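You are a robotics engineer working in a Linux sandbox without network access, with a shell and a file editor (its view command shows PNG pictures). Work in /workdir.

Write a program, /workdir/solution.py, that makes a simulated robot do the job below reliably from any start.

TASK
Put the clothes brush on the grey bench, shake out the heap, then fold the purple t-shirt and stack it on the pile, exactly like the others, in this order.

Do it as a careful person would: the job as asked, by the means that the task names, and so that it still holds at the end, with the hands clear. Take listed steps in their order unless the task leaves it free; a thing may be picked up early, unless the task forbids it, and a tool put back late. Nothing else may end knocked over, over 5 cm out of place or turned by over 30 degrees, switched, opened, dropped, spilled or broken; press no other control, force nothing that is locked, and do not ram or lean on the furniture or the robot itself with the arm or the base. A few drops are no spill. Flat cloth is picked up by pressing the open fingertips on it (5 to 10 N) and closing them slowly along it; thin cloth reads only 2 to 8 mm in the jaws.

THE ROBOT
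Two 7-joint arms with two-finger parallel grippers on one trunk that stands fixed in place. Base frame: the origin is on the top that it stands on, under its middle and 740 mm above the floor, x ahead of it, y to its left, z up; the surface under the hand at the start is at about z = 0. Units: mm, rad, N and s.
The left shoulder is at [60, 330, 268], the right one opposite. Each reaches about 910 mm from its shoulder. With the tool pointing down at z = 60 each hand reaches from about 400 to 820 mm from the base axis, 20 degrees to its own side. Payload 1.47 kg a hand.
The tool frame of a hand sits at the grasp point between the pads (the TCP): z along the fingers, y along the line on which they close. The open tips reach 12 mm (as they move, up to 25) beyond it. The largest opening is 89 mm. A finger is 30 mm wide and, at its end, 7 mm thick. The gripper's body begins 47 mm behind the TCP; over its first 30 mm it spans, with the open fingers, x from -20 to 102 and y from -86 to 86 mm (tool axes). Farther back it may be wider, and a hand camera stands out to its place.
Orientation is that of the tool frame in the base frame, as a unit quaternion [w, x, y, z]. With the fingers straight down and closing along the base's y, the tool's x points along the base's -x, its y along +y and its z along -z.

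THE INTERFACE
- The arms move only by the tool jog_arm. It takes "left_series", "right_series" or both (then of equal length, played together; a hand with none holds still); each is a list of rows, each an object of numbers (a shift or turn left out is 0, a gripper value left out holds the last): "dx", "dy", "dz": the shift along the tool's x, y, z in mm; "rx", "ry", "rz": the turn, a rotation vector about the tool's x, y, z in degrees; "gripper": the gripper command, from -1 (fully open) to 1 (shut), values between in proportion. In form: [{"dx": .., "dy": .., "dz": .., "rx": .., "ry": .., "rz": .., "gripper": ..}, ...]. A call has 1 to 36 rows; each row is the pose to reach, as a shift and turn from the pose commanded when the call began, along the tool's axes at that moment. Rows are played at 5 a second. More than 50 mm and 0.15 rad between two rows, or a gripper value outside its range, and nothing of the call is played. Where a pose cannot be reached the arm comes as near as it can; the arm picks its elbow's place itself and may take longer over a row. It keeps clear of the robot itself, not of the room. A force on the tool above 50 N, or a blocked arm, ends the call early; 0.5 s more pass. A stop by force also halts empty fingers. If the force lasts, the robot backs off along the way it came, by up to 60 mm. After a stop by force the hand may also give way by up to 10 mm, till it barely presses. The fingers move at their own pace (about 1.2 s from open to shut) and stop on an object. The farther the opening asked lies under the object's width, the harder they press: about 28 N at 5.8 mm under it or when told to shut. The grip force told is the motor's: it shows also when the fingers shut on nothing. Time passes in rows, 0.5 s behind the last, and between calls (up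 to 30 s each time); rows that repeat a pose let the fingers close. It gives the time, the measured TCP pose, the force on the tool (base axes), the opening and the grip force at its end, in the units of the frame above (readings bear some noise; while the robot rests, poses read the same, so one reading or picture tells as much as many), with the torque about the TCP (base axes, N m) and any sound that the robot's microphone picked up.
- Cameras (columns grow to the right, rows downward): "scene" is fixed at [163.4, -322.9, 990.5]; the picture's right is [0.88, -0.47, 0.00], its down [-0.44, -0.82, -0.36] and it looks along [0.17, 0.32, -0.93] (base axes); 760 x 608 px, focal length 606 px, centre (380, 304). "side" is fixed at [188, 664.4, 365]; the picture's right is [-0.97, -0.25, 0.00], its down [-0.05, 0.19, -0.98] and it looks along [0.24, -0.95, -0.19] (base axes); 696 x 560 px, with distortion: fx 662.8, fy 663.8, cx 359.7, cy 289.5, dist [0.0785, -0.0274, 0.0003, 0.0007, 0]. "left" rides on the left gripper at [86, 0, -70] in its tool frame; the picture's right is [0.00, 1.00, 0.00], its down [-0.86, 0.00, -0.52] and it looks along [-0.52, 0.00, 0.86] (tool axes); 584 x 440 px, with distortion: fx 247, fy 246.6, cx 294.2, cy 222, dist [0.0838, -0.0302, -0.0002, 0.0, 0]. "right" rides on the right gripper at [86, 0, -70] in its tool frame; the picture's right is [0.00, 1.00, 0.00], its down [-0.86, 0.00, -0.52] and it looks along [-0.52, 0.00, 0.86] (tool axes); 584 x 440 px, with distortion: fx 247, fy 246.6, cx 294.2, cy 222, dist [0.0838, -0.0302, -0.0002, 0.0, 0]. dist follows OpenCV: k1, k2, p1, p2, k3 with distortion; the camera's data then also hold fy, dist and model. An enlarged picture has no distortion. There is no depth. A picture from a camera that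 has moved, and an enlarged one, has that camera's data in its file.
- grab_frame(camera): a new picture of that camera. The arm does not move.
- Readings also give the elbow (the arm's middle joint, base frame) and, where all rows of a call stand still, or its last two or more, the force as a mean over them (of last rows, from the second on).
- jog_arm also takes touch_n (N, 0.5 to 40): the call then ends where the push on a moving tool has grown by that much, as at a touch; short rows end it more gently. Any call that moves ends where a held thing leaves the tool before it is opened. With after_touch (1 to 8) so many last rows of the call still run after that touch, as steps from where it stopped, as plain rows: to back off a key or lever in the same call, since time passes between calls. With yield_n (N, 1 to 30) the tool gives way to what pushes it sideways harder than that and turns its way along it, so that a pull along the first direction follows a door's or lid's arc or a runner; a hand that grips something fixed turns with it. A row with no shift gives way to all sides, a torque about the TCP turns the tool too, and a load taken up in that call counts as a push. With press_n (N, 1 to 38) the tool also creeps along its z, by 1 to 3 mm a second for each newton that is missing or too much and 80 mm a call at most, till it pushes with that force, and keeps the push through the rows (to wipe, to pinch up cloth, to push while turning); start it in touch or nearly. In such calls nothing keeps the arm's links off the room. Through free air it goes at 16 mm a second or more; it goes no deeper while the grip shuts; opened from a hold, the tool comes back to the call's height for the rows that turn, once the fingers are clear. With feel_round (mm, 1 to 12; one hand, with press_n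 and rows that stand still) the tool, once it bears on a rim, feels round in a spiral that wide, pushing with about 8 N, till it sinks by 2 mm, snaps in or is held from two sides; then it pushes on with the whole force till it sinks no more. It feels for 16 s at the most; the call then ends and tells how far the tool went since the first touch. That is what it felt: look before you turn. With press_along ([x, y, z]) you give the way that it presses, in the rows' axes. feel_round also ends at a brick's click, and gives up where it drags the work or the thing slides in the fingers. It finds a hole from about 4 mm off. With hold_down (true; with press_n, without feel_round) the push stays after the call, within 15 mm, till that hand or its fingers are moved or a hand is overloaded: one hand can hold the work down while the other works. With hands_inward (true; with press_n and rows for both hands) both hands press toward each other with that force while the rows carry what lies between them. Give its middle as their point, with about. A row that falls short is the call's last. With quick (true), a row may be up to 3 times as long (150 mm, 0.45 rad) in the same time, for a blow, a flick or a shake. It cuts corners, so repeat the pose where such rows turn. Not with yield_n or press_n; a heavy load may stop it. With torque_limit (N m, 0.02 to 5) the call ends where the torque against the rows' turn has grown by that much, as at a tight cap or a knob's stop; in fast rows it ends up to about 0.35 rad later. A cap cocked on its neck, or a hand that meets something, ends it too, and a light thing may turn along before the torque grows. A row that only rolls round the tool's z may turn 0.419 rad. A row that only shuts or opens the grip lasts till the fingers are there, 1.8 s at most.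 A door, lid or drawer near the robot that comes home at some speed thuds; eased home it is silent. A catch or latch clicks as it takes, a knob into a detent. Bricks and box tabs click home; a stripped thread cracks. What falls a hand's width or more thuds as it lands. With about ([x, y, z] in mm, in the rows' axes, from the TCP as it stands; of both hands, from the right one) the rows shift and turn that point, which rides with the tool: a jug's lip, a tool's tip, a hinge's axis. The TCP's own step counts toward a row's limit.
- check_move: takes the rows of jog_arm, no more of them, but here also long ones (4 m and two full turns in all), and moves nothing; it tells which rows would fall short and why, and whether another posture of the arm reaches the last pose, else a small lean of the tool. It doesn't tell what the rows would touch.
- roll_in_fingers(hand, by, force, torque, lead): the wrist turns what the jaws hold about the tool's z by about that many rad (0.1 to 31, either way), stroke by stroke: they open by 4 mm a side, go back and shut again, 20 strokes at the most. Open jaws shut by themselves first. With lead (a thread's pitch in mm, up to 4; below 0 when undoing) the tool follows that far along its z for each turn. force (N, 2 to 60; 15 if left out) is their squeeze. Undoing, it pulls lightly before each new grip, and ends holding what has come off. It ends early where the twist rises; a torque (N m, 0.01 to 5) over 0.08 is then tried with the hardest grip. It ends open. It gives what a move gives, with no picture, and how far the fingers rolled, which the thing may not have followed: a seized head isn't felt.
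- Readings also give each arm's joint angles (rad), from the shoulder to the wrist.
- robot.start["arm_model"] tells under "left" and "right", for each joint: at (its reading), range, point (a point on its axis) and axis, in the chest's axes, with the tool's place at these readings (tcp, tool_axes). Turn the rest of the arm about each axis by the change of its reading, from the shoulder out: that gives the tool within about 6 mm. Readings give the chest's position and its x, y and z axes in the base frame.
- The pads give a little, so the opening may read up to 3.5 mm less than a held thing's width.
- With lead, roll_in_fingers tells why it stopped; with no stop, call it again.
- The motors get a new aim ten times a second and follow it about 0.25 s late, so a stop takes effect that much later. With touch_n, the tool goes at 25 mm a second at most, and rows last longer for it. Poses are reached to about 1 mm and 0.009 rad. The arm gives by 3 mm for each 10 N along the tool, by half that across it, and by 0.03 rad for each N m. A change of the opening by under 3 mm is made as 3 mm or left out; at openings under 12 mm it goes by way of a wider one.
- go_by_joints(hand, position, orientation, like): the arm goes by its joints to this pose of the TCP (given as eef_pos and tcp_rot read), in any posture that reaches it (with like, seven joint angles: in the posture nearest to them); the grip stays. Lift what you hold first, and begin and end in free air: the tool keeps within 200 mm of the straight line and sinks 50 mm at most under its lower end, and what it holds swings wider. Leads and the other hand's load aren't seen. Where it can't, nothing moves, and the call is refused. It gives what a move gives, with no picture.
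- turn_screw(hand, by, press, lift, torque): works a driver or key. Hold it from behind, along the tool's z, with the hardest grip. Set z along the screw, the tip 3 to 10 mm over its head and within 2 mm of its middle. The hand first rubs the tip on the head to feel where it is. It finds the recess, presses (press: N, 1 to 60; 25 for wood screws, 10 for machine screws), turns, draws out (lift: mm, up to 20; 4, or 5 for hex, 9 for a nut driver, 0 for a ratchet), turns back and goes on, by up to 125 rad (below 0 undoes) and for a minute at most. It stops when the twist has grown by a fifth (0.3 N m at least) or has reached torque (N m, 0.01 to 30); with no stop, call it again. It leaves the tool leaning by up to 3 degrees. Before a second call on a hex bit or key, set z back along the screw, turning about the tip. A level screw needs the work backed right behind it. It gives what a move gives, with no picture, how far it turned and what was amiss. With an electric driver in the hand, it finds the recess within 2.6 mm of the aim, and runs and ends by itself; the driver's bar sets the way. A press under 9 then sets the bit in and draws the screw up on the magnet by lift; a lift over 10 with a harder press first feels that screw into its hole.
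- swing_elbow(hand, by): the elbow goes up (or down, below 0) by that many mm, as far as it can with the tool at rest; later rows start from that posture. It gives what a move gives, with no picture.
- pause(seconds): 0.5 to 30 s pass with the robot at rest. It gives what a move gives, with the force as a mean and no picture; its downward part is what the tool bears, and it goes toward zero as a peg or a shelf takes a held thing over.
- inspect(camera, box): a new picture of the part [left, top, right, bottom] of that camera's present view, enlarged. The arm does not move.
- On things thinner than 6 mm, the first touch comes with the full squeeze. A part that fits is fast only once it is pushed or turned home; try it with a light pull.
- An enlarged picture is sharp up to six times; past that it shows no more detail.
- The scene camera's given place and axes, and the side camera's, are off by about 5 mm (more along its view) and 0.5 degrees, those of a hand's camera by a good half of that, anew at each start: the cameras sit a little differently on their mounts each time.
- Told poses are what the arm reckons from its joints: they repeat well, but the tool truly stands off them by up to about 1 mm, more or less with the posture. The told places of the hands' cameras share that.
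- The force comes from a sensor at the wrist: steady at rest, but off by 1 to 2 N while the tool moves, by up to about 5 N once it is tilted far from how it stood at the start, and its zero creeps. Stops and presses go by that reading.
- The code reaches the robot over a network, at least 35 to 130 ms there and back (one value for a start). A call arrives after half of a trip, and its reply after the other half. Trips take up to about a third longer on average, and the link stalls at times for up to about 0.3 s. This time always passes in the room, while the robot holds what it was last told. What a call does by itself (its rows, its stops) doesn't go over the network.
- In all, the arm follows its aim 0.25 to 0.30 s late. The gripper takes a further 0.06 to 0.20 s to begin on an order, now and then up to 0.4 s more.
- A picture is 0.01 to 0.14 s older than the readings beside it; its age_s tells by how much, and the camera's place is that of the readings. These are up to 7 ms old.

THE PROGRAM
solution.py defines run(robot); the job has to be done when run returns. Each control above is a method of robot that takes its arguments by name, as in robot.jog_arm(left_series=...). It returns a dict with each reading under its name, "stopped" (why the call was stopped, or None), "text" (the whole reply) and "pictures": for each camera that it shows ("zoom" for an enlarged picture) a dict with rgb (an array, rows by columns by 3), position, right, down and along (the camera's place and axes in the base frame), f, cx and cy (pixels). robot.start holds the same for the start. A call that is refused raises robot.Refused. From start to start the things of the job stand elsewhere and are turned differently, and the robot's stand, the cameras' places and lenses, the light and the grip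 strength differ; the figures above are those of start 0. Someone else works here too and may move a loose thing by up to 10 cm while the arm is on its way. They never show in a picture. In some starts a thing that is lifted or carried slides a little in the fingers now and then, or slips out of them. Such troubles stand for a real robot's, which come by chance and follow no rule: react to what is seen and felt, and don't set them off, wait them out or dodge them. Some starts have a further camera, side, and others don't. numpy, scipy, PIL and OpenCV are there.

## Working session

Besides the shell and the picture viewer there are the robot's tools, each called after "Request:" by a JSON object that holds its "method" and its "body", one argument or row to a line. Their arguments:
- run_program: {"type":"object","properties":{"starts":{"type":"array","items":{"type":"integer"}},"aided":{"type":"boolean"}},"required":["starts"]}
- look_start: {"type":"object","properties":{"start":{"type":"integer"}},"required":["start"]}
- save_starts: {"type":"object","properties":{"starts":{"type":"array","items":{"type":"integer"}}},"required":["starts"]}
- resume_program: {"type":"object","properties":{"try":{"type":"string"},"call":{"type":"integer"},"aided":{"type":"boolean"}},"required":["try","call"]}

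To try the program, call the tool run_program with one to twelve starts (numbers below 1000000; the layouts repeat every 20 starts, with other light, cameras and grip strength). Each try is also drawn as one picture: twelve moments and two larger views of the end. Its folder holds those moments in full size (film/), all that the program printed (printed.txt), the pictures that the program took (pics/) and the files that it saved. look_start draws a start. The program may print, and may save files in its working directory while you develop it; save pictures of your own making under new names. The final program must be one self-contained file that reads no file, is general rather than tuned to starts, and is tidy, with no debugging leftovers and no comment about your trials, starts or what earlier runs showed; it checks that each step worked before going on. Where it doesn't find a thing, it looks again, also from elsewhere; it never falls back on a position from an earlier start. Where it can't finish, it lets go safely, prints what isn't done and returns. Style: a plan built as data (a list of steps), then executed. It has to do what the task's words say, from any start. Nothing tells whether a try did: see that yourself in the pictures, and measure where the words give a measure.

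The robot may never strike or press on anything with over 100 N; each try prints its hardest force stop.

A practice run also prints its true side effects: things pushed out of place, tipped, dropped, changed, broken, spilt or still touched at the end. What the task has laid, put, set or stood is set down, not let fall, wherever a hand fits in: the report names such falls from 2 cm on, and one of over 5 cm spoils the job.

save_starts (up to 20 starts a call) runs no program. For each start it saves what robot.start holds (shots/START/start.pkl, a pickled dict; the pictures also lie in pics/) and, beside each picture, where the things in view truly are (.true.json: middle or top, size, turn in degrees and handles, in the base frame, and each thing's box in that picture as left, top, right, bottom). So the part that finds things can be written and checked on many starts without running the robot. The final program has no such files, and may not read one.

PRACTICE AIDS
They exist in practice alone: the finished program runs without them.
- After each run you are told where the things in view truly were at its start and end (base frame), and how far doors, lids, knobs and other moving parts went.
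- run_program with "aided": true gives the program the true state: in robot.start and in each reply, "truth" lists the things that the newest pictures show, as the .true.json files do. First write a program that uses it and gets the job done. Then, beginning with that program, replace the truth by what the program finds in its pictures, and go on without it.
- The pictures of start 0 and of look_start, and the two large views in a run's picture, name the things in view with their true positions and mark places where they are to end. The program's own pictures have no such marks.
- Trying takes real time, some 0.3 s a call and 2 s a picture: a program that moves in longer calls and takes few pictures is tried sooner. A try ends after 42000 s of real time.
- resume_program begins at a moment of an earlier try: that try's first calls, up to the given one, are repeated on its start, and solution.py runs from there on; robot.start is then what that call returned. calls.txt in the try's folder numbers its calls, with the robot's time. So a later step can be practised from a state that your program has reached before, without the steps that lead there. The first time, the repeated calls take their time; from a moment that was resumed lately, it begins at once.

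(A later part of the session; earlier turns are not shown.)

```bash
cd /workdir && cat dev/p1.py
```

```text
"""Put the clothes brush on the bench, shake out the purple t-shirt, fold it and stack it on the pile.

All lengths are mm and all angles degrees, in the robot's base frame.
"""
import contextlib
import itertools
import math
import re
from dataclasses import dataclass

import cv2
import numpy as np
from scipy.spatial import cKDTree
from scipy.spatial.transform import Rotation, Slerp


class Trouble(Exception):
    """A step did not work."""


# ---------------------------------------------------------------- plane geometry

def direction(angle):
    return np.stack([np.cos(np.radians(angle)), np.sin(np.radians(angle))], axis=-1)


def bearing(vector):
    vector = np.asarray(vector)
    return np.degrees(np.arctan2(vector[..., 1], vector[..., 0]))


def length(vector):
    return np.linalg.norm(vector, axis=-1)


def wrap(angle, about=0.0, period=360.0):
    return about + (angle - about + period / 2) % period - period / 2


def turned(points, angle):
    c, s = direction(angle)
    return np.asarray(points) @ np.array([[c, s], [-s, c]])


@dataclass
class Box:
    """A rectangle seen from above; size[0] is measured along its angle."""
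    middle: np.ndarray
    size: tuple
    angle: float

    def at(self, along, across=0.0):
        return self.middle + turned([along, across], self.angle)

    def local(self, points):
        return turned(np.asarray(points) - self.middle, -self.angle)

    def corners(self):
        return np.array([self.at(a * self.size[0] / 2, b * self.size[1] / 2)
                         for a, b in ((1, 1), (1, -1), (-1, -1), (-1, 1))])

    def distance(self, points):
        """How far points lie outside the rectangle; below zero inside it."""
        beyond = np.abs(self.local(points)) - np.array(self.size) / 2
        return length(np.maximum(beyond, 0)) + np.minimum(beyond.max(axis=-1), 0)


# ---------------------------------------------------------------- the arms and the room
# A pose is [x, y, z, heading, lean, tilt, slant, opening] of the point between the fingertips. The
# heading is the side on which the hand camera stands, so the jaws close across it. The lean tips the
# fingers away from the shoulder, which lengthens the reach and draws the camera back from the wall.
# The tilt tips them toward the heading. The slant tips them to its left, and so lowers the right one.

HANDS = ("left", "right")
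SIDE = {"left": 1, "right": -1}
SHOULDER = {hand: np.array([60.0, 330.0 * SIDE[hand], 268.0]) for hand in HANDS}
FOOT_RADIUS, FOOT_HEIGHT = 72.0, 330.0
TIP = 22.0                      # fingertips beyond the TCP
FINGER = 7.0                    # thick, at its end
FINGER_REACH = ([15, 30, 45, 60, 75, 89], [24.7, 24.6, 23.1, 20.6, 16.9, 12.0])     # opening, tips beyond the TCP
WIDE_OPEN = 89.0
UPRIGHT = {"tilt": 0, "slant": 0}
WRIST_BACK, WRIST_IN, WRIST_REACH = 269.0, 76.0, (185.0, 632.0)
UPPER_ARM, FOREARM, ELBOW_ROOM = 298.0, 351.0, 140.0
ROLL_RANGE = 150.0              # heading to either side of the arm's own direction
HULL = np.array([               # balls around the hand: tool x, y, z from the fingertips, and radius
    [0, 0, -20, 18], [0, 58, -85, 30], [0, -58, -85, 30], [92, 0, -95, 36], [0, 0, -160, 52], [0, 0, -285, 62]])
FINGERS_DOWN = Rotation.from_euler("x", 180, degrees=True)
BENCH_SIZE = (780.0, 1380.0)
SHELF_DEPTH, SHELF_HEIGHT = 315.0, 690.0
FAST, STEADY, SLOW = 110.0, 48.0, 25.0      # mm a row
JAW_STEP = 11.0                 # mm of opening a row


def outward(hand, position):
    return bearing(np.asarray(position)[..., :2] - SHOULDER[hand][:2])


def orientation(hand, poses):
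    out = outward(hand, poses)
    angles = np.stack([out, -poses[..., 4], poses[..., 3] - out], axis=-1)
    return Rotation.from_euler("ZYZ", angles, degrees=True) * FINGERS_DOWN * tipped(poses[..., 5:7])


def tipped(tilt_and_slant):
    return Rotation.from_euler("XY", np.asarray(tilt_and_slant)[..., ::-1], degrees=True)


def heading_along(hand, position, axis):
    """Of the two headings along an axis, the one that rolls the wrist less."""
    return float(wrap(axis, outward(hand, position) + 10, 180))


@dataclass
class Room:
    """The edges of the bench. Walls stand behind it and to its right, and a shelf hangs over it."""
    near: float
    back: float
    right: float
    left: float

    def beyond(self, places):
        """How far places lie off the bench."""
        x, y = places[..., 0], places[..., 1]
        return np.maximum.reduce([self.near - x, x - self.back, self.right - y, y - self.left])

    def leeway(self, hand):
        """How far an elbow may stray to the side."""
        return min(150, SHOULDER[hand][1] - self.right - 135)

    def margins(self, hand, poses):
        """What is left of the arm's reach and of its distance from the room: as it folds up, and as it stretches out."""
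        turns = orientation(hand, poses)
        flange = poses[:, :3] - SHOULDER[hand] - turns.apply([0, 0, WRIST_BACK])
        fingers, out = turns.apply([0, 0, 1]), flange[:, :2] / length(flange[:, :2])[:, None]
        ahead = length(flange[:, :2]) + WRIST_IN * fingers[:, 2]
        up = flange[:, 2] - WRIST_IN * (fingers[:, :2] * out).sum(axis=1)
        stretch = np.hypot(ahead, up)
        bend = np.arccos(np.clip((stretch ** 2 + UPPER_ARM ** 2 - FOREARM ** 2) / (2 * stretch * UPPER_ARM), -1, 1))
        elbow_y = SHOULDER[hand][1] + UPPER_ARM * np.cos(np.arctan2(up, ahead) + bend) * out[:, 1]
        x, y, z = (poses[:, :3, None] + turns.as_matrix() @ HULL[:, :3].T).transpose(1, 0, 2)
        shelf = np.maximum(self.back - SHELF_DEPTH - x, SHELF_HEIGHT - z)
        other_foot = np.sqrt((x - SHOULDER[hand][0]) ** 2 + (y + SHOULDER[hand][1]) ** 2 + np.maximum(z - FOOT_HEIGHT, 0) ** 2)
        clear = np.minimum.reduce([self.back - 8 - x, y - self.right - 8, shelf, other_foot - FOOT_RADIUS]) - HULL[:, 3]
        return (np.minimum(stretch - WRIST_REACH[0], elbow_y - self.right - ELBOW_ROOM),
                np.minimum(WRIST_REACH[1] - stretch, clear.min(axis=1)))

    def lean(self, hand, poses):
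        """For each pose the lean nearest to its own that fits, and the margin there."""
        poses = np.atleast_2d(np.asarray(poses, float))
        changes = np.array(sorted(range(-30, 91, 2), key=abs), float)
        trial = np.repeat(poses, len(changes), axis=0)
        trial[:, 4] = np.clip(trial[:, 4] + np.tile(changes, len(poses)), -20, 90)
        folding, stretching = (margin.reshape(len(poses), -1) for margin in self.margins(hand, trial))
        margin = np.minimum(folding, stretching)
        margin[np.outer(np.where(folding[:, 0] < 0, 1, -1), changes) > 0] = -math.inf
        best = np.arange(len(poses)), np.argmax(np.minimum(margin, 0), axis=1)
        return trial[:, 4].reshape(margin.shape)[best], margin[best]

    def strain(self, hand, place, heading, z=5.0):
        """How awkward it is to set both fingertips down at a place; infinite where they can't be."""
        lean, margin = (value[0] for value in self.lean(hand, [*place, z, heading, 0, 0, 0]))
        roll = wrap(heading - outward(hand, place))
        slant = abs(lean * math.sin(math.radians(roll)))
        crowded = length(place) < 130 or min(length(place - SHOULDER[other][:2]) for other in HANDS) < 160
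        if margin < 0 or crowded or lean > 44 or slant > 9 or abs(roll) > ROLL_RANGE:
            return math.inf
        return abs(lean) + 2 * slant


def round_the_shoulder(hand, poses):
    """A straight run of poses, bent outward where it cuts close to the arm's own shoulder."""
    offsets = poses[:, :2] - SHOULDER[hand][:2]
    radii = length(offsets)
    least = np.minimum(np.linspace(radii[0], radii[-1], len(poses)), 330)
    poses[:, :2] += offsets * np.maximum(least / radii - 1, 0)[:, None]
    return poses


def changed(values, names, change):
    """A copy of a vector with the named entries of a waypoint put in."""
    values = values.copy()
    for name, index in names.items():
        if name in change:
            values[index] = change[name]
    return values


class Linkage:
    """An arm's joints. The robot follows the tool with the least change of them, so the elbow creeps sideways."""

    def __init__(self, hand, start):
        model = start["arm_model"][hand]
        self.hand, self.zero, self.axes = hand, np.array(model["at"]), np.array(model["axis"])
        self.points = np.array([*model["point"], model["tcp"]]) + [0, 0, SHOULDER[hand][2]]
        self.tool = Rotation.from_matrix(np.transpose(model["tool_axes"])).as_matrix()

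    def forward(self, angles):
        """A point of each joint and the TCP, the joints' axes, and the tool's axes."""
        turns = list(itertools.accumulate(Rotation.from_rotvec(self.axes * (angles - self.zero)[:, None]).as_matrix(), np.matmul))
        links = np.einsum("nij,nj->ni", turns, np.diff(self.points, axis=0))
        return np.cumsum([self.points[0], *links], axis=0), np.einsum("nij,nj->ni", turns, self.axes), turns[-1] @ self.tool

    def follow(self, angles, position, turn, steps=4, free=True):
        for _ in range(steps):
            points, axes, tool = self.forward(angles)
            error = [*(position - points[-1]) / 300, *Rotation.from_matrix(turn.as_matrix() @ tool.T).as_rotvec()]
            rates = np.vstack([np.cross(axes, points[-1] - points[:-1]).T / 300, axes.T]) * free
            step = rates.T @ np.linalg.solve(rates @ rates.T + 1e-3 * np.eye(6), error)
            angles = angles + step / max(1, np.abs(step).max() / 0.2)
        return angles

    def upright(self, position, turn):
        """The posture for a pose of the TCP with the elbow up and the wrist in the middle of its range."""
        out, side = outward(self.hand, position - turn.apply([0, 0, 247])), SIDE[self.hand]
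        roll = wrap(bearing(turn.apply([0, 1, 0])) + 90 - out)
        guess = np.array([-side * math.radians(out), -0.2, 0, 1.9, 0, 1.4, side * math.radians(roll)])
        return self.follow(guess, position, turn, steps=30, free=np.arange(7) != 2)

    def drift(self, angles):
        """How far the elbow stands aside of the arm's direction and the shoulder is turned off it; and the forearm's least y."""
        points, axes, tool = self.forward(np.asarray(angles))
        out = outward(self.hand, points[-1] - 247 * tool[:, 2])
        return (abs((points[3] - SHOULDER[self.hand])[:2] @ direction(out + 90)),
                abs(math.degrees(angles[0]) + SIDE[self.hand] * out), points[3, 1] - 55 * abs(axes[3, 1]) - 50)


class Arms:
    """Moves the hands through waypoints. A waypoint is a dict of the values that change."""
    POSE = {"place": slice(0, 2), "z": 2, "heading": 3, "lean": 4, "tilt": 5, "slant": 6, "opening": 7}
    BAR = {"place": slice(0, 2), "z": slice(2, 4), "angle": 4, "width": 5, "slant": 6, "opening": 7}

    def __init__(self, robot):
        self.robot = robot
        self.now = robot.start
        self.linkages = {hand: Linkage(hand, robot.start) for hand in HANDS}
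        self.room = None
        self.opening = dict.fromkeys(HANDS, WIDE_OPEN)
        self.tilt_and_slant = dict.fromkeys(HANDS, (0.0, 0.0))
        self.holding = set()

    def tcp(self, hand):
        w, x, y, z = self.now[hand + "_tcp_rot"]
        return np.array(self.now[hand + "_eef_pos"], float), Rotation.from_quat([x, y, z, w])

    def gap(self, hand):
        return self.now[hand + "_finger_gap"]

    def pose(self, hand):
        position, turn = self.tcp(hand)
        tip = position + turn.apply([0, 0, TIP])
        turn = turn * tipped(self.tilt_and_slant[hand]).inv()
        fingers, out = turn.apply([0, 0, 1]), outward(hand, tip)
        lean = math.degrees(math.atan2(fingers[:2] @ direction(out), -fingers[2]))
        upright = Rotation.from_euler("YZ", [lean, -out], degrees=True) * turn
        heading = out + bearing(upright.apply([1, 0, 0]))
        return np.array([*tip, heading, lean, *self.tilt_and_slant[hand], self.opening[hand]])

    def bar(self):
        """Both hands as the ends of a bar: middle, both heights, angle from right to left, width, slant, opening."""
        left, right = self.pose("left"), self.pose("right")
        span = left[:3] - right[:3]
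        return np.array([*(left[:2] + right[:2]) / 2, left[2], right[2], wrap(bearing(span), 90), length(span), *left[6:]])

    def unwind(self, hand, position, turn):
        self.now = self.robot.go_by_joints(hand=hand, position=position.tolist(), orientation=np.roll(turn.as_quat(), 1).tolist(),
                                           like=self.linkages[hand].upright(position, turn).tolist())

    def wound(self, hand, angles, position, turn):
        """Above 1 where the elbow has crept too far, and the hand is in free air to set that right."""
        aside, off, least_y = self.linkages[hand].drift(angles)
        in_free_air = position[2] > 120 and turn.apply([0, 0, 1])[2] < -0.72
        return in_free_air * max(aside / self.room.leeway(hand) / 0.5, off / 55, (self.room.right + 75 - least_y) / 35)

    def keep_elbow_up(self, hand):
        """Else the elbow would meet the wall or the other arm in the end."""
        position, turn = self.tcp(hand)
        with contextlib.suppress(self.robot.Refused):
            if self.linkages[hand].drift(self.now[hand + "_joint angles"])[0] > 85 and hand in self.holding:
                self.now = self.robot.swing_elbow(hand=hand, by=200)
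            if self.wound(hand, self.now[hand + "_joint angles"], position, turn) > (1.3 if hand == "left" and len(self.holding) == 2 else 0.85):
                self.unwind(hand, position, turn)

    def move(self, paths, speed=FAST, **options):
        """Play a list of waypoints for each hand named in paths."""
        here = {hand: self.pose(hand) for hand in paths}
        legs = []
        for step in itertools.zip_longest(*paths.values(), fillvalue={}):
            goal = {hand: changed(here[hand], self.POSE, {"lean": 0, **change}) for hand, change in zip(paths, step)}
            for hand, pose in goal.items():
                pose[3] = wrap(pose[3], outward(hand, pose))
            legs.append(({hand: round_the_shoulder(hand, np.linspace(here[hand], goal[hand], 24)) for hand in paths},
                         min(change.get("speed", speed) for change in step)))
            here = goal
        return self.play(legs, **options)

    def carry(self, path, speed=STEADY, **options):
        """Play waypoints of the bar between the hands; the hands turn with it."""
        first = here = self.bar()
        start = {hand: self.pose(hand) for hand in HANDS}
        legs = []
        for change in path:
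            goal = changed(here, self.BAR, change)
            bars = np.linspace(here, goal, 24)
            level = np.sqrt(np.maximum(bars[:, 5] ** 2 - (bars[:, 2] - bars[:, 3]) ** 2, 1))
            half = direction(bars[:, 4]) * level[:, None] / 2
            leg = {}
            for index, hand in enumerate(HANDS):
                place = bars[:, :2] + SIDE[hand] * half
                heading = start[hand][3] + bars[:, 4] - first[4]
                out = outward(hand, place - WRIST_BACK * np.sin(np.radians(bars[:, 6:7])) * direction(heading + 90))
                lean_and_tilt = np.linspace([0, 0] if legs else start[hand][4:6], 0, len(bars))
                leg[hand] = np.column_stack([place, bars[:, 2 + index], np.clip(heading, out - ROLL_RANGE, out + ROLL_RANGE),
                                             lean_and_tilt, bars[:, 6:]])
            legs.append((leg, change.get("speed", speed)))
            here = goal
        return self.play(legs, **options)

    def rows(self, legs):
        """Cut legs, each a dense run of poses with a speed, into rows of TCP position, turn and opening."""
        last = {hand: (*self.tcp(hand), self.opening[hand]) for hand in legs[0][0]}
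        rows = []
        for leg, speed in legs:
            tracks, cost = {}, 1e-4
            for hand, poses in leg.items():
                poses = poses.copy()
                poses[:, 4] = self.room.lean(hand, poses)[0]
                turns = Rotation.concatenate([last[hand][1], orientation(hand, poses[1:])])
                positions = np.vstack([last[hand][0], poses[1:, :3] - turns[1:].apply([0, 0, TIP])])
                swing = (turns[:-1].inv() * turns[1:]).magnitude() / (0.3 if speed > STEADY else 0.135)
                cost = np.maximum(cost, np.maximum(length(np.diff(positions, axis=0)) / speed, swing))
                tracks[hand] = positions, turns, last[hand][2], poses[-1, 7]
            spent = np.concatenate([[0], np.cumsum(cost)])
            count = math.ceil(max(spent[-1], *(abs(goal - start) / JAW_STEP - 0.5 for *_, start, goal in tracks.values())))
            for number, mark in enumerate(np.linspace(0, spent[-1], count + 1)[1:], 1):
                for hand, (positions, turns, start, goal) in tracks.items():
                    done = JAW_STEP * (number + 0.5) >= abs(goal - start)
                    last[hand] = (np.array([np.interp(mark, spent, axis) for axis in positions.T]), Slerp(spent, turns)(mark),
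                                  goal if done else start + math.copysign(JAW_STEP * (number + 0.2), goal - start))
                rows.append(dict(last))
        return rows

    def send(self, rows, options):
        series = {}
        for hand in rows[0]:
            origin, turn = self.tcp(hand)
            series[hand + "_series"] = [
                dict(zip(("dx", "dy", "dz", "rx", "ry", "rz", "gripper"),
                         map(float, [*turn.inv().apply(position - origin), *(turn.inv() * goal).as_rotvec(degrees=True),
                                     1 - 2 * opening / WIDE_OPEN])))
                for position, goal, opening in (row[hand] for row in rows)]
        self.now = self.robot.jog_arm(**series, **options)

    def play(self, legs, **options):
        """Run the legs and check the outcome. Returns whether a wanted touch ended them early."""
        rows = self.rows(legs)
        if max(speed for _, speed in legs) > STEADY:
            options["quick"] = True
        for hand, (_, _, opening) in rows[-1].items():
            self.opening[hand], self.tilt_and_slant[hand] = opening, legs[-1][0][hand][-1, 5:7]
            if opening > 0:
                self.holding.discard(hand)
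        stalls = 0
        while stalls < 6:
            count, before = self.one_call(rows), len(rows)
            self.send(rows[:count], options)
            why = self.now["stopped"]
            if any(self.gap(hand) < 0.8 for hand in self.holding):
                raise Trouble("what was held slipped out of the fingers")
            if why and "left the tool" not in why:
                if "touch_n" in options:
                    return True
                raise Trouble(f"the arm was stopped: {why}")
            if "press_n" in options:
                return False
            rows = self.left_over(rows, count, bool(why))
            stalls += len(rows) == before
            for hand in legs[0][0]:
                self.keep_elbow_up(hand)
            if not rows:
                return False
        raise Trouble("a hand does not get to its place")

    def one_call(self, rows):
        """How many rows can be played before an elbow has to be seen to."""
        angles = {hand: np.array(self.now[hand + "_joint angles"]) for hand in rows[0]}
        limits = {hand: max(1, self.wound(hand, angles[hand], *self.tcp(hand)) + 0.5) for hand in rows[0]}
        for count, row in enumerate(rows[:36], 1):
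            for hand, (position, turn, _) in row.items():
                angles[hand] = self.linkages[hand].follow(angles[hand], position, turn)
                if count > 1 and self.wound(hand, angles[hand], position, turn) > limits[hand]:
                    return count
        return count

    def left_over(self, rows, count, stopped):
        """The rows still to be played after a call. If one fell short, those after it are shifted by as much."""
        offsets = np.array([[self.tcp(hand)[0] - row[hand][0] for hand in row] for row in rows[:count]])
        away = length(offsets).max(axis=1)
        short = [int(re.findall(r"\d+", note)[0]) for name, note in self.now.items() if "out of reach" in name]
        if stopped:
            return rows[int(np.argmin(away)):]
        if not short:
            return rows[count - 1:] if len(rows) > count else []
        index = min(short) - 1
        shifts = dict(zip(rows[0], offsets[index]))
        twists = {hand: self.tcp(hand)[1] * turn.inv() for hand, (_, turn, _) in rows[index].items()}
        if away[index] > 40 or max(twist.magnitude() for twist in twists.values()) > 0.25:
            raise Trouble("a hand does not get to its place")
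        return [{hand: (position + shifts[hand], twists[hand] * turn, opening) for hand, (position, turn, opening) in row.items()}
                for row in rows[index + 1:]]
```

```bash
cd /workdir && sed -n 250,510p dev/p4.py
```

```text
        self.pinch(spots)
        middle, again = np.mean([place for place, _ in spots.values()], axis=0), {}
        for hand, (place, heading) in spots.items():
            nearer = place + 18 * direction(bearing(middle - place))
            if self.arms.gap(hand) < TWO_LAYERS and self.room.strain(hand, nearer, heading) < math.inf:
                again[hand] = nearer, heading
        if again:
            self.arms.move(dict.fromkeys(again, [{"z": 9, "opening": PINCH_OPENING}]), speed=STEADY)
            self.pinch(again)

    def check_caught(self, hands):
        if not all(1.2 < self.arms.gap(hand) < 24 for hand in hands):
            raise Trouble("the fingers did not shut on the cloth")
        self.arms.holding |= set(hands)

    def scoop_path(self, hand, place, inward, opening, step, steepest):
        """The inner finger rests on the cloth at a place, while the outer one slides up to it, lower by a step."""
        gaps = np.array([*np.arange(opening, 15.0, -6.0), 8.0])
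        beyond = np.interp(gaps, *FINGER_REACH) - TIP
        heading = wrap(inward - 90, 0, 180)
        for limit, tilt in itertools.product((steepest, steepest / 2), sorted(range(-30, 31, 2), key=abs)):
            slant = np.minimum(np.arcsin(step / (np.maximum(gaps, 18) + FINGER)), math.radians(limit))
            back = gaps / 2 * np.cos(slant) + beyond * np.sin(slant)
            z = (gaps / 2 + FINGER) * np.sin(slant) + beyond * np.cos(slant) + abs(tilt) / 4 + 3 * (gaps < 15)
            poses = np.column_stack([place - np.outer(back, direction(inward)), z, np.tile([heading, 0, tilt], (len(gaps), 1)),
                                     np.sign(wrap(inward - heading)) * np.degrees(slant), gaps * (gaps > 15)])
            if np.min(self.room.margins(hand, poses)) >= 0:
                return [{name: pose[index] for name, index in Arms.POSE.items()} for pose in poses]
        raise Trouble("the place to scoop is out of reach")

    def scoop(self, spots, *how):
        """Take all the layers of the folded shirt; a plain pinch would get only the top ones."""
        paths = {hand: self.scoop_path(hand, place, *how) for hand, place in spots.items()}
        self.arms.move({hand: [{**path[0], "z": 135}] for hand, path in paths.items()})
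        self.descend({hand: path[0]["z"] + 6 for hand, path in paths.items()})
        self.arms.move({hand: [{}] * 6 for hand in paths}, speed=STEADY, press_n=6)
        raised = {hand: min(self.arms.pose(hand)[2] - path[0]["z"], 3) for hand, path in paths.items()}
        for ease in (0, 3, 6):
            rest = {hand: [{**point, "z": point["z"] + raised[hand] + ease} for point in path[1:] if point["opening"] <= self.arms.gap(hand)]
                    for hand, path in paths.items()}
            if not self.arms.move({hand: [*path, {}, {}] for hand, path in rest.items()}, speed=STEADY, touch_n=22):
                break
        self.check_caught(spots)

    def lay(self, start, end, slope_from, low, width=None):
        """Let what hangs from the bar come down at 45 degrees between two places, and let go of it."""
        run = length(end - start)
        slope = min(run, slope_from - low)
        width = width or self.arms.bar()[5]
        self.arms.carry([{"place": start, "z": slope_from},
                         {"place": start + (end - start) * slope / run, "z": slope_from - slope},
                         {"place": end, "z": low, "width": width, "speed": SLOW}, {},
                         {"opening": 36}, {}, {"z": low + 90}])

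    def note_hold(self, middle, width, trail, slack=0.0):
        trail = np.array([trail, 0.0])
        self.face_up = False
        self.hold = Hold(middle - slack * trail + np.outer([1, -1], [0, width / 2]), trail, slack)

    # ------------------------------------------------------------ shaking out

    def pinch_edge(self, toward=None):
        """Take the shirt by the most pointed bit of its edge, if possible in a direction. Returns whether it is a corner."""
        shirt = self.see_shirt(z=10, heaped=True)
        options = []
        for off in range(-180, 180, 15):
            tip, inward, bulk = shirt.tip(direction((toward or 0) + off))
            strain, heading = self.easiest("left", tip + 28 * direction(inward), inward)
            astray = 0 if toward is None else 3 * max(abs(off) - 15, 0)
            options.append((bulk / 100 + strain / 2 + astray + 40 * (abs(self.pile.distance(tip)) < 70), off, tip, inward, heading, bulk))
        _, _, tip, inward, heading, bulk = min(options)
        self.rest("right")
        try:
            self.pinch({"left": (tip + 28 * direction(inward), heading)}, top=self.floor(tip) + 10)
        except Trouble:
            self.arms.move({"left": [{"z": 150, "opening": PINCH_OPENING}]})
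            self.pinch({"left": (tip + 70 * direction(inward), heading)}, top=self.floor(tip) + 15)
            return False
        return bulk < 3600 and area(shirt.mask) > 110000

    def shake_and_trail(self, high, low, swerve):
        """Shake the shirt in the left hand, and lower it along the bench, so that its lowest end lies apart."""
        start = np.array([min(270.0, self.room.back - 410), max(self.lane[0] + 110, -150.0)])
        end = np.array([370.0, min(start[1] + high - low, self.room.left - 150)])
        half_way = np.array([start[0] + swerve * (start[1] > -50), (start[1] + end[1]) / 2])
        up, down = {"z": high}, {"z": high - 110}
        self.arms.move({"left": [{"place": start + [20, 60], "z": 500, "heading": outward("left", start)}, {"place": start, **up},
                                 down, down, up, up, down, down, up, up, up, {"z": high - 40, "speed": 55},
                                 {"place": half_way, "z": (high + low) / 2 - 30, "speed": 55},
                                 {"place": end, "z": low, "heading": outward("left", end), "speed": 55}]})
        return start, end

    def pinch_tail(self, start, end):
        """Take the end of the trailed shirt with the right hand, if it hung at full length."""
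        view = View(self.look({"right": np.minimum(start + 0.3 * (end - start), [400, 130])}, z=280, heading=0), 6.0, self.room)
        if area(opened(view.mask("shirt"), 20)) < 15000:
            return False
        tip, inward, _ = Shirt(view).tip(direction(bearing(start - end)))
        place = tip + 26 * direction(inward)
        strain, heading = self.easiest("right", place, inward)
        if length(place - end) < 0.6 * length(start - end) or strain == math.inf:
            return False
        self.pinch({"right": (place, heading)}, top=8)
        return True

    def take_off_pile(self):
        """A shirt that came to lie badly on the pile goes back onto the bench."""
        view = View(self.look({self.work_with("right"): self.pile.middle}, z=370), PILE_HEIGHT + 12, self.room)
        if area(view.mask("shirt") & (self.pile.distance(MAP) < 0)) > 15000:
            place = Shirt(view).inside(self.pile.at(90, 90), 35)
            self.pinch({"right": (place, self.easiest("right", place, self.pile.angle)[1])}, top=self.floor(place) + 15)
            lane = np.array([370, min(self.hem_y + 360, 300)])
            self.arms.move({"right": [{"z": 340}, {"place": lane, "z": 300, "heading": 45},
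                                      {"z": 50}, {"opening": 60}, {}, {"z": 220}]}, speed=70)
        self.stacked = False

    def shake_out(self):
        """The lowest point of a hanging shirt is a corner, so end with a corner in each hand."""
        if self.stacked:
            self.take_off_pile()
        corner, self.corner = self.corner, None
        if corner:
            self.pinch({self.work_with("left"): corner})
        by_corner = bool(corner) or self.pinch_edge()
        for _ in range(4):
            start, end = self.shake_and_trail(*((840, 300, 0) if by_corner else (740, 160, 140)))
            if by_corner and self.pinch_tail(start, end):
                self.stretch(540)
                return self.lay_away(470)
            self.arms.move({"left": [{"place": end + [110, 20], "z": 40}, {"opening": 60}, {}, {"z": 200}]}, speed=70)
            self.pinch_edge(bearing(start - end))
            by_corner = True
        raise Trouble("the shirt does not hang loose")

    def stretch(self, width, shakes=2):
        """Lift the shirt, draw the hands apart till it pulls, and shake it."""
        self.arms.carry([{"z": 100}, {"place": [HANG_X + 40, self.hem_y + 320], "z": 580, "angle": 90, "width": width}, {}], speed=80)
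        if not self.arms.carry([{"width": 820}], speed=5, touch_n=3):
            raise Trouble("the shirt does not come taut")
        width = self.arms.bar()[5] - 6
        up, down = {"z": 580}, {"z": 490}
        self.arms.carry([{"width": width - 10}, *[down, down, up, up] * shakes, {"width": width}], speed=FAST)

    def lay_away(self, depth):
        """Lay the stretched shirt down so that the hands end at the wall."""
        y, width = sum(self.lane) / 2, self.arms.bar()[5]
        start, end = np.array([HANG_X, y]), np.array([self.room.back - 68, y])
        slope_from = np.clip(depth - 15, end[0] - start[0], 520)
        self.lay(start, end, slope_from, 14, min(width, self.lane[1] - self.lane[0] - 50))
        self.note_hold(end, width, -1, slope_from - (end[0] - start[0]))

    def lay_toward(self):
        """Lay the stretched shirt down so that the hands end near the robot; what hung on the far side ends on top."""
        y, width = self.hem_y + 320, self.arms.bar()[5]
        start, end = np.array([self.room.back - 75, y]), np.array([np.clip(self.room.back - 455, 180, 265), y])
        self.arms.carry([{"place": [min(start[0], 420), y], "z": 565}, {"place": start + [27, 0], "z": 555}, {}])
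        self.lay(start, end, length(end - start) - 10, 14)
        self.note_hold(end - [PLEAT, 0], width, 1)

    # ------------------------------------------------------------ spreading

    def see_fit(self):
        self.fit = Fit.best(self.see_shirt(), self.hold)
        self.face_up |= self.fit.face_up()

    def best_pair(self):
        """Of the landmarks in sight, the two that bring the shirt nearest to lying spread with its hem to the right."""
        ranks = {("shoulder", True): 0, ("sleeve", False): 2, ("shoulder", False): 2.5, ("sleeve", True): 3}
        spots, options = self.fit.spots(), []
        pinches = {key: self.easiest("right" if key[0] == "hem" else "left", *spots[key][:2]) for key in spots}
        upper = [key for key in spots if key[0] != "hem" and pinches[key][0] < math.inf]
        for left, right in itertools.product(upper, spots.keys() & {("hem", 1), ("hem", -1)}):
            span = spots[left][0] - spots[right][0]
            crossed = span[1] < -40 or (span[0] > 0 and span @ direction(outward("left", spots[left][0]) + 90) < 50)
            if length(span) > 230 and not crossed and pinches[right][0] < math.inf:
                ends = np.array([np.multiply(LANDMARKS[name][0], [1, side]) for name, side in (left, right)])
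                cost = ranks[left[0], left[1] == right[1]] + 2.5 * (length(ends - self.fit.held).max() < 110)
                cost += sum(spots[key][2] + pinches[key][0] / 80 for key in (left, right))
                options.append((cost, ends, {hand: (spots[key][0], pinches[key][1]) for key, hand in zip((left, right), HANDS)}))
        if options:
            return min(options, key=lambda option: option[0])[1:]
        if upper:
            key = min(upper, key=lambda key: 1.5 * (key[0] != "sleeve") + spots[key][2] + pinches[key][0] / 80)
            self.corner = spots[key][0], pinches[key][1]
        raise Trouble("no corners of the shirt can be made out that would bring its hem to the right")

    def spread(self):
        """Take better and better pairs of corners, till the shirt lies flat along the bench."""
        for _ in range(5):
            self.see_fit()
            if self.fit.fold_ends() is not None:
                return
            ends, spots = self.best_pair()
            self.pinch_through(spots)
            self.stretch(length(ends[1] - ends[0]) - 90)
            if ends[0, 1] * ends[1, 1] > 0:
                self.lay_toward()
            else:
                self.lay_away(np.abs((PATTERN - ends[0]) @ direction(bearing(ends[1] - ends[0]) + 90)).max())
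        raise Trouble("the shirt does not come to lie flat")

    # ------------------------------------------------------------ folding

    def pinch_line(self, ends):
        """Pinch a line along the bench: its shoulder end with the left hand, its hem end with the right."""
        axis = bearing(ends[1] - ends[0])
        self.pinch_through({hand: (end, self.easiest(hand, end, axis, 45)[1]) for hand, end in zip(HANDS, ends)})

    def fold_first_side(self):
        """Lifted by its far fold line and laid toward the robot, the shirt turns over, with that side folded onto it."""
        for _ in range(4):
            ends, turns_over = self.fit.fold_ends(), self.hold.trail[0] > 0
            if ends is None:
                raise Trouble("the shirt does not lie spread")
            face_up = self.face_up != turns_over
            self.pinch_line(ends)
            self.stretch(self.arms.bar()[5] - 10, shakes=0)
            self.lay_toward()
            self.face_up = face_up
            self.see_fit()
            if turns_over and not self.face_up and self.second_fold() is not None:
                return
        raise Trouble("the first side does not fold")

    def second_fold(self):
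        """Where to pinch the sleeve and the hem, and where to bring them; None unless the first fold is straight and in its place."""
        ends, shirt = self.fit.fold_ends(), self.fit.shirt
        if ends is None:
            return None
        fold = shirt.edge[(shirt.normals[:, 0] < -0.8) & (shirt.edge[:, 1] < ends[0, 1]) & (shirt.edge[:, 1] > ends[1, 1])]
        if len(fold) < 40:
            return None
        line = np.polyfit(fold[:, 1], fold[:, 0], 1)
        halves = ends[:, 0] - FOLD_ENDS[:, 1] - np.polyval(line, ends[:, 1])
        if np.abs(np.polyval(line, fold[:, 1]) - fold[:, 0]).max() > 20 or (np.abs(halves - PACKET[1] / 2) > [19, 40]).any():
            return None
        spots = {hand: self.side_grip(hand, anchor, points) for hand, anchor, points in zip(HANDS, FOLD_ENDS, (SLEEVE_GRIPS, HEM_GRIPS))}
        if not all(spots.values()):
            return None
        grips, across = np.array([place for place, _ in spots.values()]), direction(-math.degrees(math.atan(line[0])))
        beyond = (grips[:, 0] - np.polyval(line, grips[:, 1])) * across[0] - np.clip(2 * halves[0], PACKET[1] - 5, PACKET[1] + 6)
        return spots, beyond, across

    def side_grip(self, hand, anchor, points):
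        """The place and heading of an early one of some points on the pattern's far side that lies well on the cloth."""
        side, options = [1, self.fit.free_side()], [(math.inf, 0, None)]
        for rank, place in enumerate(self.fit.locate(anchor * side, spread=170, share=0).place(points * side), 1):
            strain, heading = self.easiest(hand, place, 90)
            if value_at(self.fit.shirt.depth, place) > 18:
                options.append((strain + 10 * rank, rank, (place, heading)))
        return min(options)[2]

    def fold_second_side(self):
        """The sleeve flops back over the fingers that carry it, so they brush it inward as they leave."""
        spots, beyond, across = self.second_fold()
        self.pinch_through(spots)
        paths = {}
        for (hand, (grip, _)), radius, brush in zip(spots.items(), beyond, (120, 20)):
            way, start = 2 * radius - PLEAT - 8, self.arms.pose(hand)[:2]
            start += ((grip - start) @ across) * across
            paths[hand] = [{"place": start - share * way * across, "z": 16 + rise * (0.6 * radius - 5)}
```

```bash
cd /workdir && cat dev/p3.py; cat dev/replay.py
```

```text
# ---------------------------------------------------------------- the shirt
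# Places on the shirt are (down from the back of the neck, out from its middle line).

HALF_PATTERN = np.array([(-5, 0), (-17, 72), (2, 90), (44, 203), (154, 367), (276, 285), (255, 243), (664, 240)], float)
PATTERN = np.vstack([HALF_PATTERN, HALF_PATTERN[:0:-1] * [1, -1]])
LANDMARKS = {                   # where to pinch, the way into the cloth there, and how far off a hold may be
    "hem": ((635, 211), -135, 85), "shoulder": ((66, 190), -22, 85), "sleeve": ((170, 332), -78, 110)}
FOLD_ENDS = np.array([(49.0, 148.0), (638.0, 150.0)])       # where to pinch for a side fold: shoulder and hem
SLEEVE_GRIPS = np.array([(146, 310), (138, 295), (128, 280), (120, 266), (130, 252), (150, 248)], float)
HEM_GRIPS = np.array([(637, 212), (630, 204), (617, 200), (607, 190)], float)
PRINT = Box(np.array([208.0, 0.0]), (120.0, 220.0), 0.0)
STEP = 8.0                      # between the points of an outline


def along_outline(line, smooth=0.0):
    """Even points along a closed line, and their outward normals."""
    ring = np.vstack([line, line[:1]])
    run = np.concatenate([[0], np.cumsum(length(np.diff(ring, axis=0)))])
    marks = np.arange(0, run[-1], STEP)

    def at(shift):
        return np.column_stack([np.interp(marks + shift, run, axis, period=run[-1]) for axis in ring.T])
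    tangent = at(5 + smooth) - at(-5 - smooth)
    winding = np.sign(cv2.contourArea(line.astype(np.float32), True))
    return at(0), turned(tangent / np.maximum(length(tangent), 1e-6)[:, None], -90 * winding)


def depth_map(mask):
    """The distance from a mask's edge: above zero inside it, below zero outside."""
    inside, outside = (cv2.distanceTransform(part.astype(np.uint8), cv2.DIST_L2, 5) for part in (mask, ~mask))
    return CELL * (inside - outside)


SEAM, SEAM_NORMALS = along_outline(PATTERN)
PATTERN_DEPTH = depth_map(filled(PATTERN))
FABRIC = MAP[::8, ::8][PATTERN_DEPTH[::8, ::8] > 0]
FABRIC_CELL = (8 * CELL) ** 2


@dataclass
class Placement:
    """Where the flat pattern lies; sign is -1 for a part that lies turned over."""
    origin: np.ndarray
    angle: float
    sign: int = 1

    def turn(self, vectors):
        return turned(np.asarray(vectors) * [1, self.sign], self.angle)

    def place(self, points):
        return self.origin + self.turn(points)

    def on_shirt(self, places):
        return turned(np.asarray(places) - self.origin, -self.angle) * [1, self.sign]


@dataclass
class Hold:
    """How the shirt was last laid: the ends of the held line, as it would lie with no slack."""
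    ends: np.ndarray
    trail: np.ndarray           # from that line toward the rest of the shirt
    slack: float                # how far short of that line the hands let go

    def depth(self, places):
        return (np.asarray(places) - self.ends[0]) @ self.trail

    def mirrored(self, places):
        return places - 2 * self.depth(places)[..., None] * self.trail

    def flap(self, main):
        """The placement of what hung on the other side of the line."""
        return Placement(self.mirrored(main.origin), 2 * bearing(self.trail) + 180 - main.angle, -main.sign)


class Shirt:
    """The shirt as a view shows it."""

    def __init__(self, view):
        lines = outlines(closed(opened(view.mask("shirt"), 6), 12))
        if not lines or area(filled(lines[0])) < 6000:
            raise Trouble("the purple t-shirt is not in sight")
        self.view = view
        self.mask = filled(lines[0])
        self.depth = depth_map(self.mask)
        self.points = MAP[::2, ::2][self.mask[::2, ::2]]
        edge, normals = along_outline(lines[0], smooth=4)
        true_edge = ~value_at(grown(~view.seen, 10), edge)
        self.hidden = STEP * np.count_nonzero(~true_edge)
        self.edge, self.normals = edge[true_edge], normals[true_edge]
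        self.tree = cKDTree(np.hstack([self.edge, 25 * self.normals]))
        self.print = self.printed()

    def tip(self, toward):
        """The farthest point in a direction, the way into the cloth from there, and the area around it."""
        reach = self.points @ toward
        tip = self.points[reach > reach.max() - 4].mean(axis=0)
        near = self.points[length(self.points - tip) < 60]
        return tip, bearing(near.mean(axis=0) - tip), len(near) * (2 * CELL) ** 2

    def inside(self, place, depth):
        """The point nearest to a place that lies so deep within the outline."""
        deep = self.points[value_at(self.depth, self.points) >= min(depth, self.depth.max() - 5)]
        return deep[np.argmin(length(deep - place))]

    def folded(self, near_angle):
        """The rectangle round the folded shirt, along the line midway between its sides."""
        box = box_round(self.edge, near_angle)
        local, outward_across = box.local(self.edge), self.normals @ direction(box.angle + 90)
        sides = [local[(side * outward_across > 0.85) & (side * local[:, 1] > box.size[1] / 4)] for side in (1, -1)]
        if min(map(len, sides)) < 12:
            raise Trouble("the folded shirt has no straight sides")
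        angle = box.angle + math.degrees(np.mean([np.polyfit(*side.T, 1)[0] for side in sides]))
        low, high = np.percentile(turned(self.edge, -angle), [1, 99], axis=0)
        return Box(turned((low + high) / 2, angle), tuple(high - low), angle)

    def printed(self):
        """The places of the dark print, which is on the front."""
        light = cv2.GaussianBlur(self.view.light, (0, 0), 1.0)
        around = cv2.morphologyEx(np.where(self.mask, light, -9).astype(np.float32), cv2.MORPH_CLOSE, disc(70))
        blue = cv2.GaussianBlur(self.view.tint[..., 1], (0, 0), 1.5)
        dark = (around - light > 0.27) & (blue < 0.85 * np.median(blue[self.mask]))
        return MAP[opened(dark & (self.depth > 5) & self.view.seen, 18)]

    def gaps(self, placement):
        """How far each point of the pattern's edge is from a like piece of outline, and from which."""
        return self.tree.query(np.hstack([placement.place(SEAM), 25 * placement.turn(SEAM_NORMALS)]))

    def settle(self, placement, weights, scales=(30, 22, 16, 12, 10, 10)):
        """Draw the weighted part of the pattern's edge onto the outline."""
        for scale in scales:
            gap, index = self.gaps(placement)
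            weight = weights * np.exp(-(gap / scale) ** 2 / 2)
            points, normals = placement.place(SEAM), self.normals[index]
            centre = np.average(points, axis=0, weights=weights + 1e-9)
            slopes = np.column_stack([normals, (turned(points - centre, 90) * normals).sum(axis=1) / 200])
            errors = ((self.edge[index] - points) * normals).sum(axis=1)
            shift = np.linalg.solve((slopes.T * weight) @ slopes + np.eye(3), (slopes.T * weight) @ errors)
            angle = math.degrees(shift[2] / 200)
            placement = Placement(centre + shift[:2] + turned(placement.origin - centre, angle),
                                  placement.angle + angle, placement.sign)
        return placement

    def guesses(self, count=48):
        """Placements for which many pieces of the outline vote."""
        found = []
        for angle in range(0, 360, 4):
            outer, inner = np.nonzero(self.normals @ turned(SEAM_NORMALS, angle).T > 0.96)
            origins = self.edge[outer] - turned(SEAM, angle)[inner]
            votes, xs, ys = np.histogram2d(*origins.T, bins=[np.arange(-400, 1200, 12), np.arange(-1200, 1400, 12)])
            votes = cv2.GaussianBlur(votes, (0, 0), 1.0)
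            rows, columns = np.nonzero(votes == cv2.dilate(votes, np.ones((7, 7))))
            for peak in np.argsort(-votes[rows, columns])[:4]:
                found.append((votes[rows[peak], columns[peak]], Placement(np.array([xs[rows[peak]], ys[columns[peak]]]) + 6.0, angle)))
        chosen = []
        for _, guess in sorted(found, key=lambda item: -item[0]):
            if len(chosen) < count and all(length(guess.place(FOLD_ENDS) - other.place(FOLD_ENDS)).max() > 60 for other in chosen):
                chosen.append(guess)
        return chosen


class Fit:
    """The pattern, folded along the line by which it was held, laid over the shirt's outline."""

    def __init__(self, shirt, hold, guess):
        self.shirt, self.hold = shirt, hold
        self.main = shirt.settle(guess, self.flat(guess))
        self.flap = shirt.settle(hold.flap(self.main), self.flat(hold.flap(self.main)), scales=(25, 18, 12, 10))
        self.main, self.flap = sorted((self.main, self.flap), key=lambda part: -np.sum(hold.depth(part.place(FABRIC)) > 0))
        self.held = self.main.on_shirt(hold.ends)
        matched = np.zeros(len(shirt.edge))
        missing, covered = 0.0, np.zeros(len(shirt.points[::16]), bool)
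        for part in (self.main, self.flap):
            gap, index = shirt.gaps(part)
            np.maximum.at(matched, index, self.flat(part) * np.exp(-(gap / 9) ** 2 / 2))
            fabric = part.place(FABRIC)
            fabric = fabric[(hold.depth(fabric) > hold.slack + 30) & value_at(shirt.view.seen, fabric)]
            missing += np.clip(-value_at(shirt.depth, fabric) / 25, 0, 1).sum() * FABRIC_CELL
            covered |= value_at(PATTERN_DEPTH, part.on_shirt(shirt.points[::16])) > -12
        extra = np.count_nonzero(~covered & (hold.depth(shirt.points[::16]) > 2 * hold.slack + 30)) * FABRIC_CELL
        inset = value_at(PATTERN_DEPTH, self.held)
        astray = np.maximum(np.abs(inset - 20) - 35, 0).sum()
        misprinted = np.all([PRINT.distance(part.on_shirt(shirt.print)) > 25 for part in (self.main, self.flap)], axis=0)
        misprinted &= hold.depth(shirt.print) > 2 * hold.slack + 30
        self.score = STEP * matched.sum() - (missing / 2 + extra) / 80 - 3 * astray - area(misprinted) / 10

    @classmethod
    def best(cls, shirt, hold):
        return max((cls(shirt, hold, guess) for guess in shirt.guesses()), key=lambda fit: fit.score)

    def flat(self, part):
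        """Which points of the pattern's edge lie clear of the held line in this part."""
        return (self.hold.depth(part.place(SEAM)) > self.hold.slack + 15).astype(float)

    def locate(self, point, spread=130, share=0.55):
        """The placement around a point of the shirt, if the outline bears it out there."""
        part = self.main if self.hold.depth(self.main.place(point)) > 0 else self.flap
        away = length(SEAM - point)
        local = self.shirt.settle(part, self.flat(part) * np.exp(-(away / spread) ** 2 / 2))
        borne_out = np.mean(self.shirt.gaps(local)[0][away < 80] < 15) > share
        return local if borne_out and value_at(self.shirt.depth, local.place(point)) > 10 else None

    def spots(self):
        """The landmarks that can be pinched: (name, side) -> place, way into the cloth, and doubt."""
        spots = {}
        for (name, (point, inward, tolerance)), side in itertools.product(LANDMARKS.items(), (1, -1)):
            point = np.multiply(point, [1, side])
            off = length(self.held - point)
            if off.min() < tolerance:
                end = self.hold.ends[np.argmin(off)] + self.hold.slack * self.hold.trail
                place = self.shirt.inside(end, 16)
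                near = self.shirt.points[length(self.shirt.points - place) < 70]
                spots[name, side] = place, bearing(near.mean(axis=0) - place), off.min() / 100
            elif local := self.locate(point):
                other = self.flap if local.sign == self.main.sign else self.main
                overlap = value_at(PATTERN_DEPTH, other.on_shirt(local.place(point))) > -10
                around = self.flat(local) * (length(SEAM - point) < 160)
                astray = np.average(self.shirt.gaps(local)[0] > 15, weights=around + 1e-9)
                spots[name, side] = local.place(point), bearing(local.turn(direction(inward * side))), overlap + 3 * astray
        return spots

    def free_side(self):
        """The side of the shirt away from the held line, if that line runs down the other side."""
        side = -np.sign(self.held[:, 1].mean())
        lengthwise = abs(self.hold.trail @ direction(self.main.angle)) < 0.4
        return side if lengthwise and -side * self.held[:, 1].mean() > 90 else None

    def neck(self):
        return self.shirt.settle(self.main, self.flat(self.main) * np.exp(-(length(SEAM) / 60) ** 2 / 2)).origin

    def fold_ends(self):
        """The shoulder and hem ends of the free side's fold line, if the shirt lies spread with its hem to the right."""
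        side = self.free_side()
        if not side:
            return None
        points = FOLD_ENDS * [1, side]
        parts = [self.locate(point, spread=170, share=0.42) for point in points]
        if not all(parts):
            return None
        ends = np.array([part.place(point) for part, point in zip(parts, points)])
        from_neck = (ends[0] - self.neck()) @ self.main.turn([0, side])
        ends[0] += np.clip(FOLD_ENDS[0, 1] - from_neck, -25, 55) * parts[0].turn([0.37, side])
        return ends if -55 < ends[0, 1] - ends[1, 1] - length(points[1] - points[0]) < 40 else None

    def face_up(self):
        return area(PRINT.distance(self.main.on_shirt(self.shirt.print)) < 20) > 450
# cases(run) -> dicts with shirt, hold, room, pile, truth, step, for each FIT of a run (cached Shirt objects)
from load import *
import ast,re,types
def _pics(d):
    T=[float(l.split()[1]) for l in open(d+'/calls.txt') if 'grab_frame' in l]
    fs=sorted((f for f in glob.glob(f'{d}/pics/*.png') if '/000_' not in f),key=lambda f:int(f.split('/')[-1].split('_')[0]))
    return [(t,f) for t,f in zip(T,fs) if 'left' in f or 'right' in f]
def cases(run,starts=None):
    for d in sorted(glob.glob(f'/workdir/runs/{run}_start*')):
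        s=int(d.split('start')[-1])
        if starts and s not in starts: continue
        P=_pics(d); room=find_room(View([geo.loadpic(f) for _,f in P[:2]],0.,None)); hold=pile=true=None; last=0; step=lay=''
        links=pickle.load(open(d+'/links.pkl','rb')) if os.path.exists(d+'/links.pkl') else None
        for l in open(d+'/log.txt'):
            if not l.split() or not l.split()[0][0].isdigit(): continue
            t=float(l.split()[0])
            if '=====' in l: step=l.split('=====')[1].split('real')[0].strip()
            if '> lay_' in l: lay=l.split()[2]
            if '< find (' in l and l.strip().endswith('44.0)'):
                v=ast.literal_eval(l.split('< find ')[1].replace('Box',''))[0]; pile=Box(np.array(v[0]),PACKET,v[2])
            if '> note_hold' in l:
                v=ast.literal_eval(l.split('note_hold ')[1].strip()); tr=np.array([v[2],0.]); sl=v[3] if len(v)>3 else 0.
                hold=Hold(np.array(v[0])-sl*tr+np.outer([1,-1],[0,v[1]/2]),tr,sl); last=t
            if '=====' in l and 'spread' in l: last=max(last,t-.1)
            if 'TRUE {' in l: true=ast.literal_eval(re.sub(r'(\w+):',r'"\1":',l.split('TRUE ')[1]))
            if ' FIT ' in l:
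                n=int(l.split()[2]); key=f'/tmp/rp/{run}_{s}_{n}.pkl'; os.makedirs('/tmp/rp',exist_ok=True)
                if not os.path.exists(key):
                    idx=[i for i,(a,f) in enumerate(P) if last<a<t+.6]
                    v=View([{**geo.loadpic(P[i][1]),'links':links[i] if links else ()} for i in idx],5.,room)
                    v.light,v.tint,v.kind=v.light.astype('f2'),v.tint.astype('f2'),v.kind.astype('u1'); pickle.dump(v.__dict__|{'room':None},open(key,'wb'))
                v=View.__new__(View); v.__dict__=pickle.load(open(key,'rb')); v.room=room; v.light,v.tint=v.light.astype('f4'),v.tint.astype('f4'); last=t+.6
                yield types.SimpleNamespace(s=s,n=n,t=t,view=v,hold=hold,room=room,pile=pile,true=true,step=step,lay=lay)
def job_for(c):
    j=Job.__new__(Job); j.room,j.pile,j.hold,j.corner=c.room,c.pile,c.hold,None
    j.lane=(c.pile.corners()[:,1].max()+10,c.room.left-5); j.hem_y=max(j.lane[0]+22,min(-130,c.room.left-650))
    j.fit=Fit.best(Shirt(c.view),c.hold); return j
def draw(c,j,marks=(),text=''):
    f=j.fit; im=rgb(c.view); im=np.clip(im*1.3,0,255).astype('u1')
    for part,col in ((f.main,(0,255,0)),(f.flap,(255,200,0))):
        for p in to_cells(part.place(SEAM)[f.flat(part)>0]): im[p[1],p[0]]=col
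    for p,col in marks: cv2.circle(im,to_cells(p).tolist(),5,col,2)
    a,b=to_cells([130,j.hem_y-130]),to_cells([c.room.back+10,j.hem_y+720]); im=up(im[a[1]:b[1],a[0]:b[0]]); im=np.vstack([im,np.zeros((260-len(im),im.shape[1],3),'u1')])[:,:338].copy()
    cv2.putText(im,f'{c.s}-{c.n} {f.score:.0f} {text}',(2,254),0,.45,(0,255,255)); return im
def quick_job(c,F={}):
    if not F: F.update({(o['s'],o['n']):o for o in pickle.load(open('/tmp/fits026.pkl','rb'))})
    j=Job.__new__(Job); j.room,j.pile,j.hold,j.corner=c.room,c.pile,c.hold,None
    j.lane=(c.pile.corners()[:,1].max()+10,c.room.left-5); j.hem_y=max(j.lane[0]+45,min(-130,c.room.left-650))
    j.fit=Fit(Shirt(c.view),c.hold,Placement(**F[c.s,c.n]['main'])); return j
```

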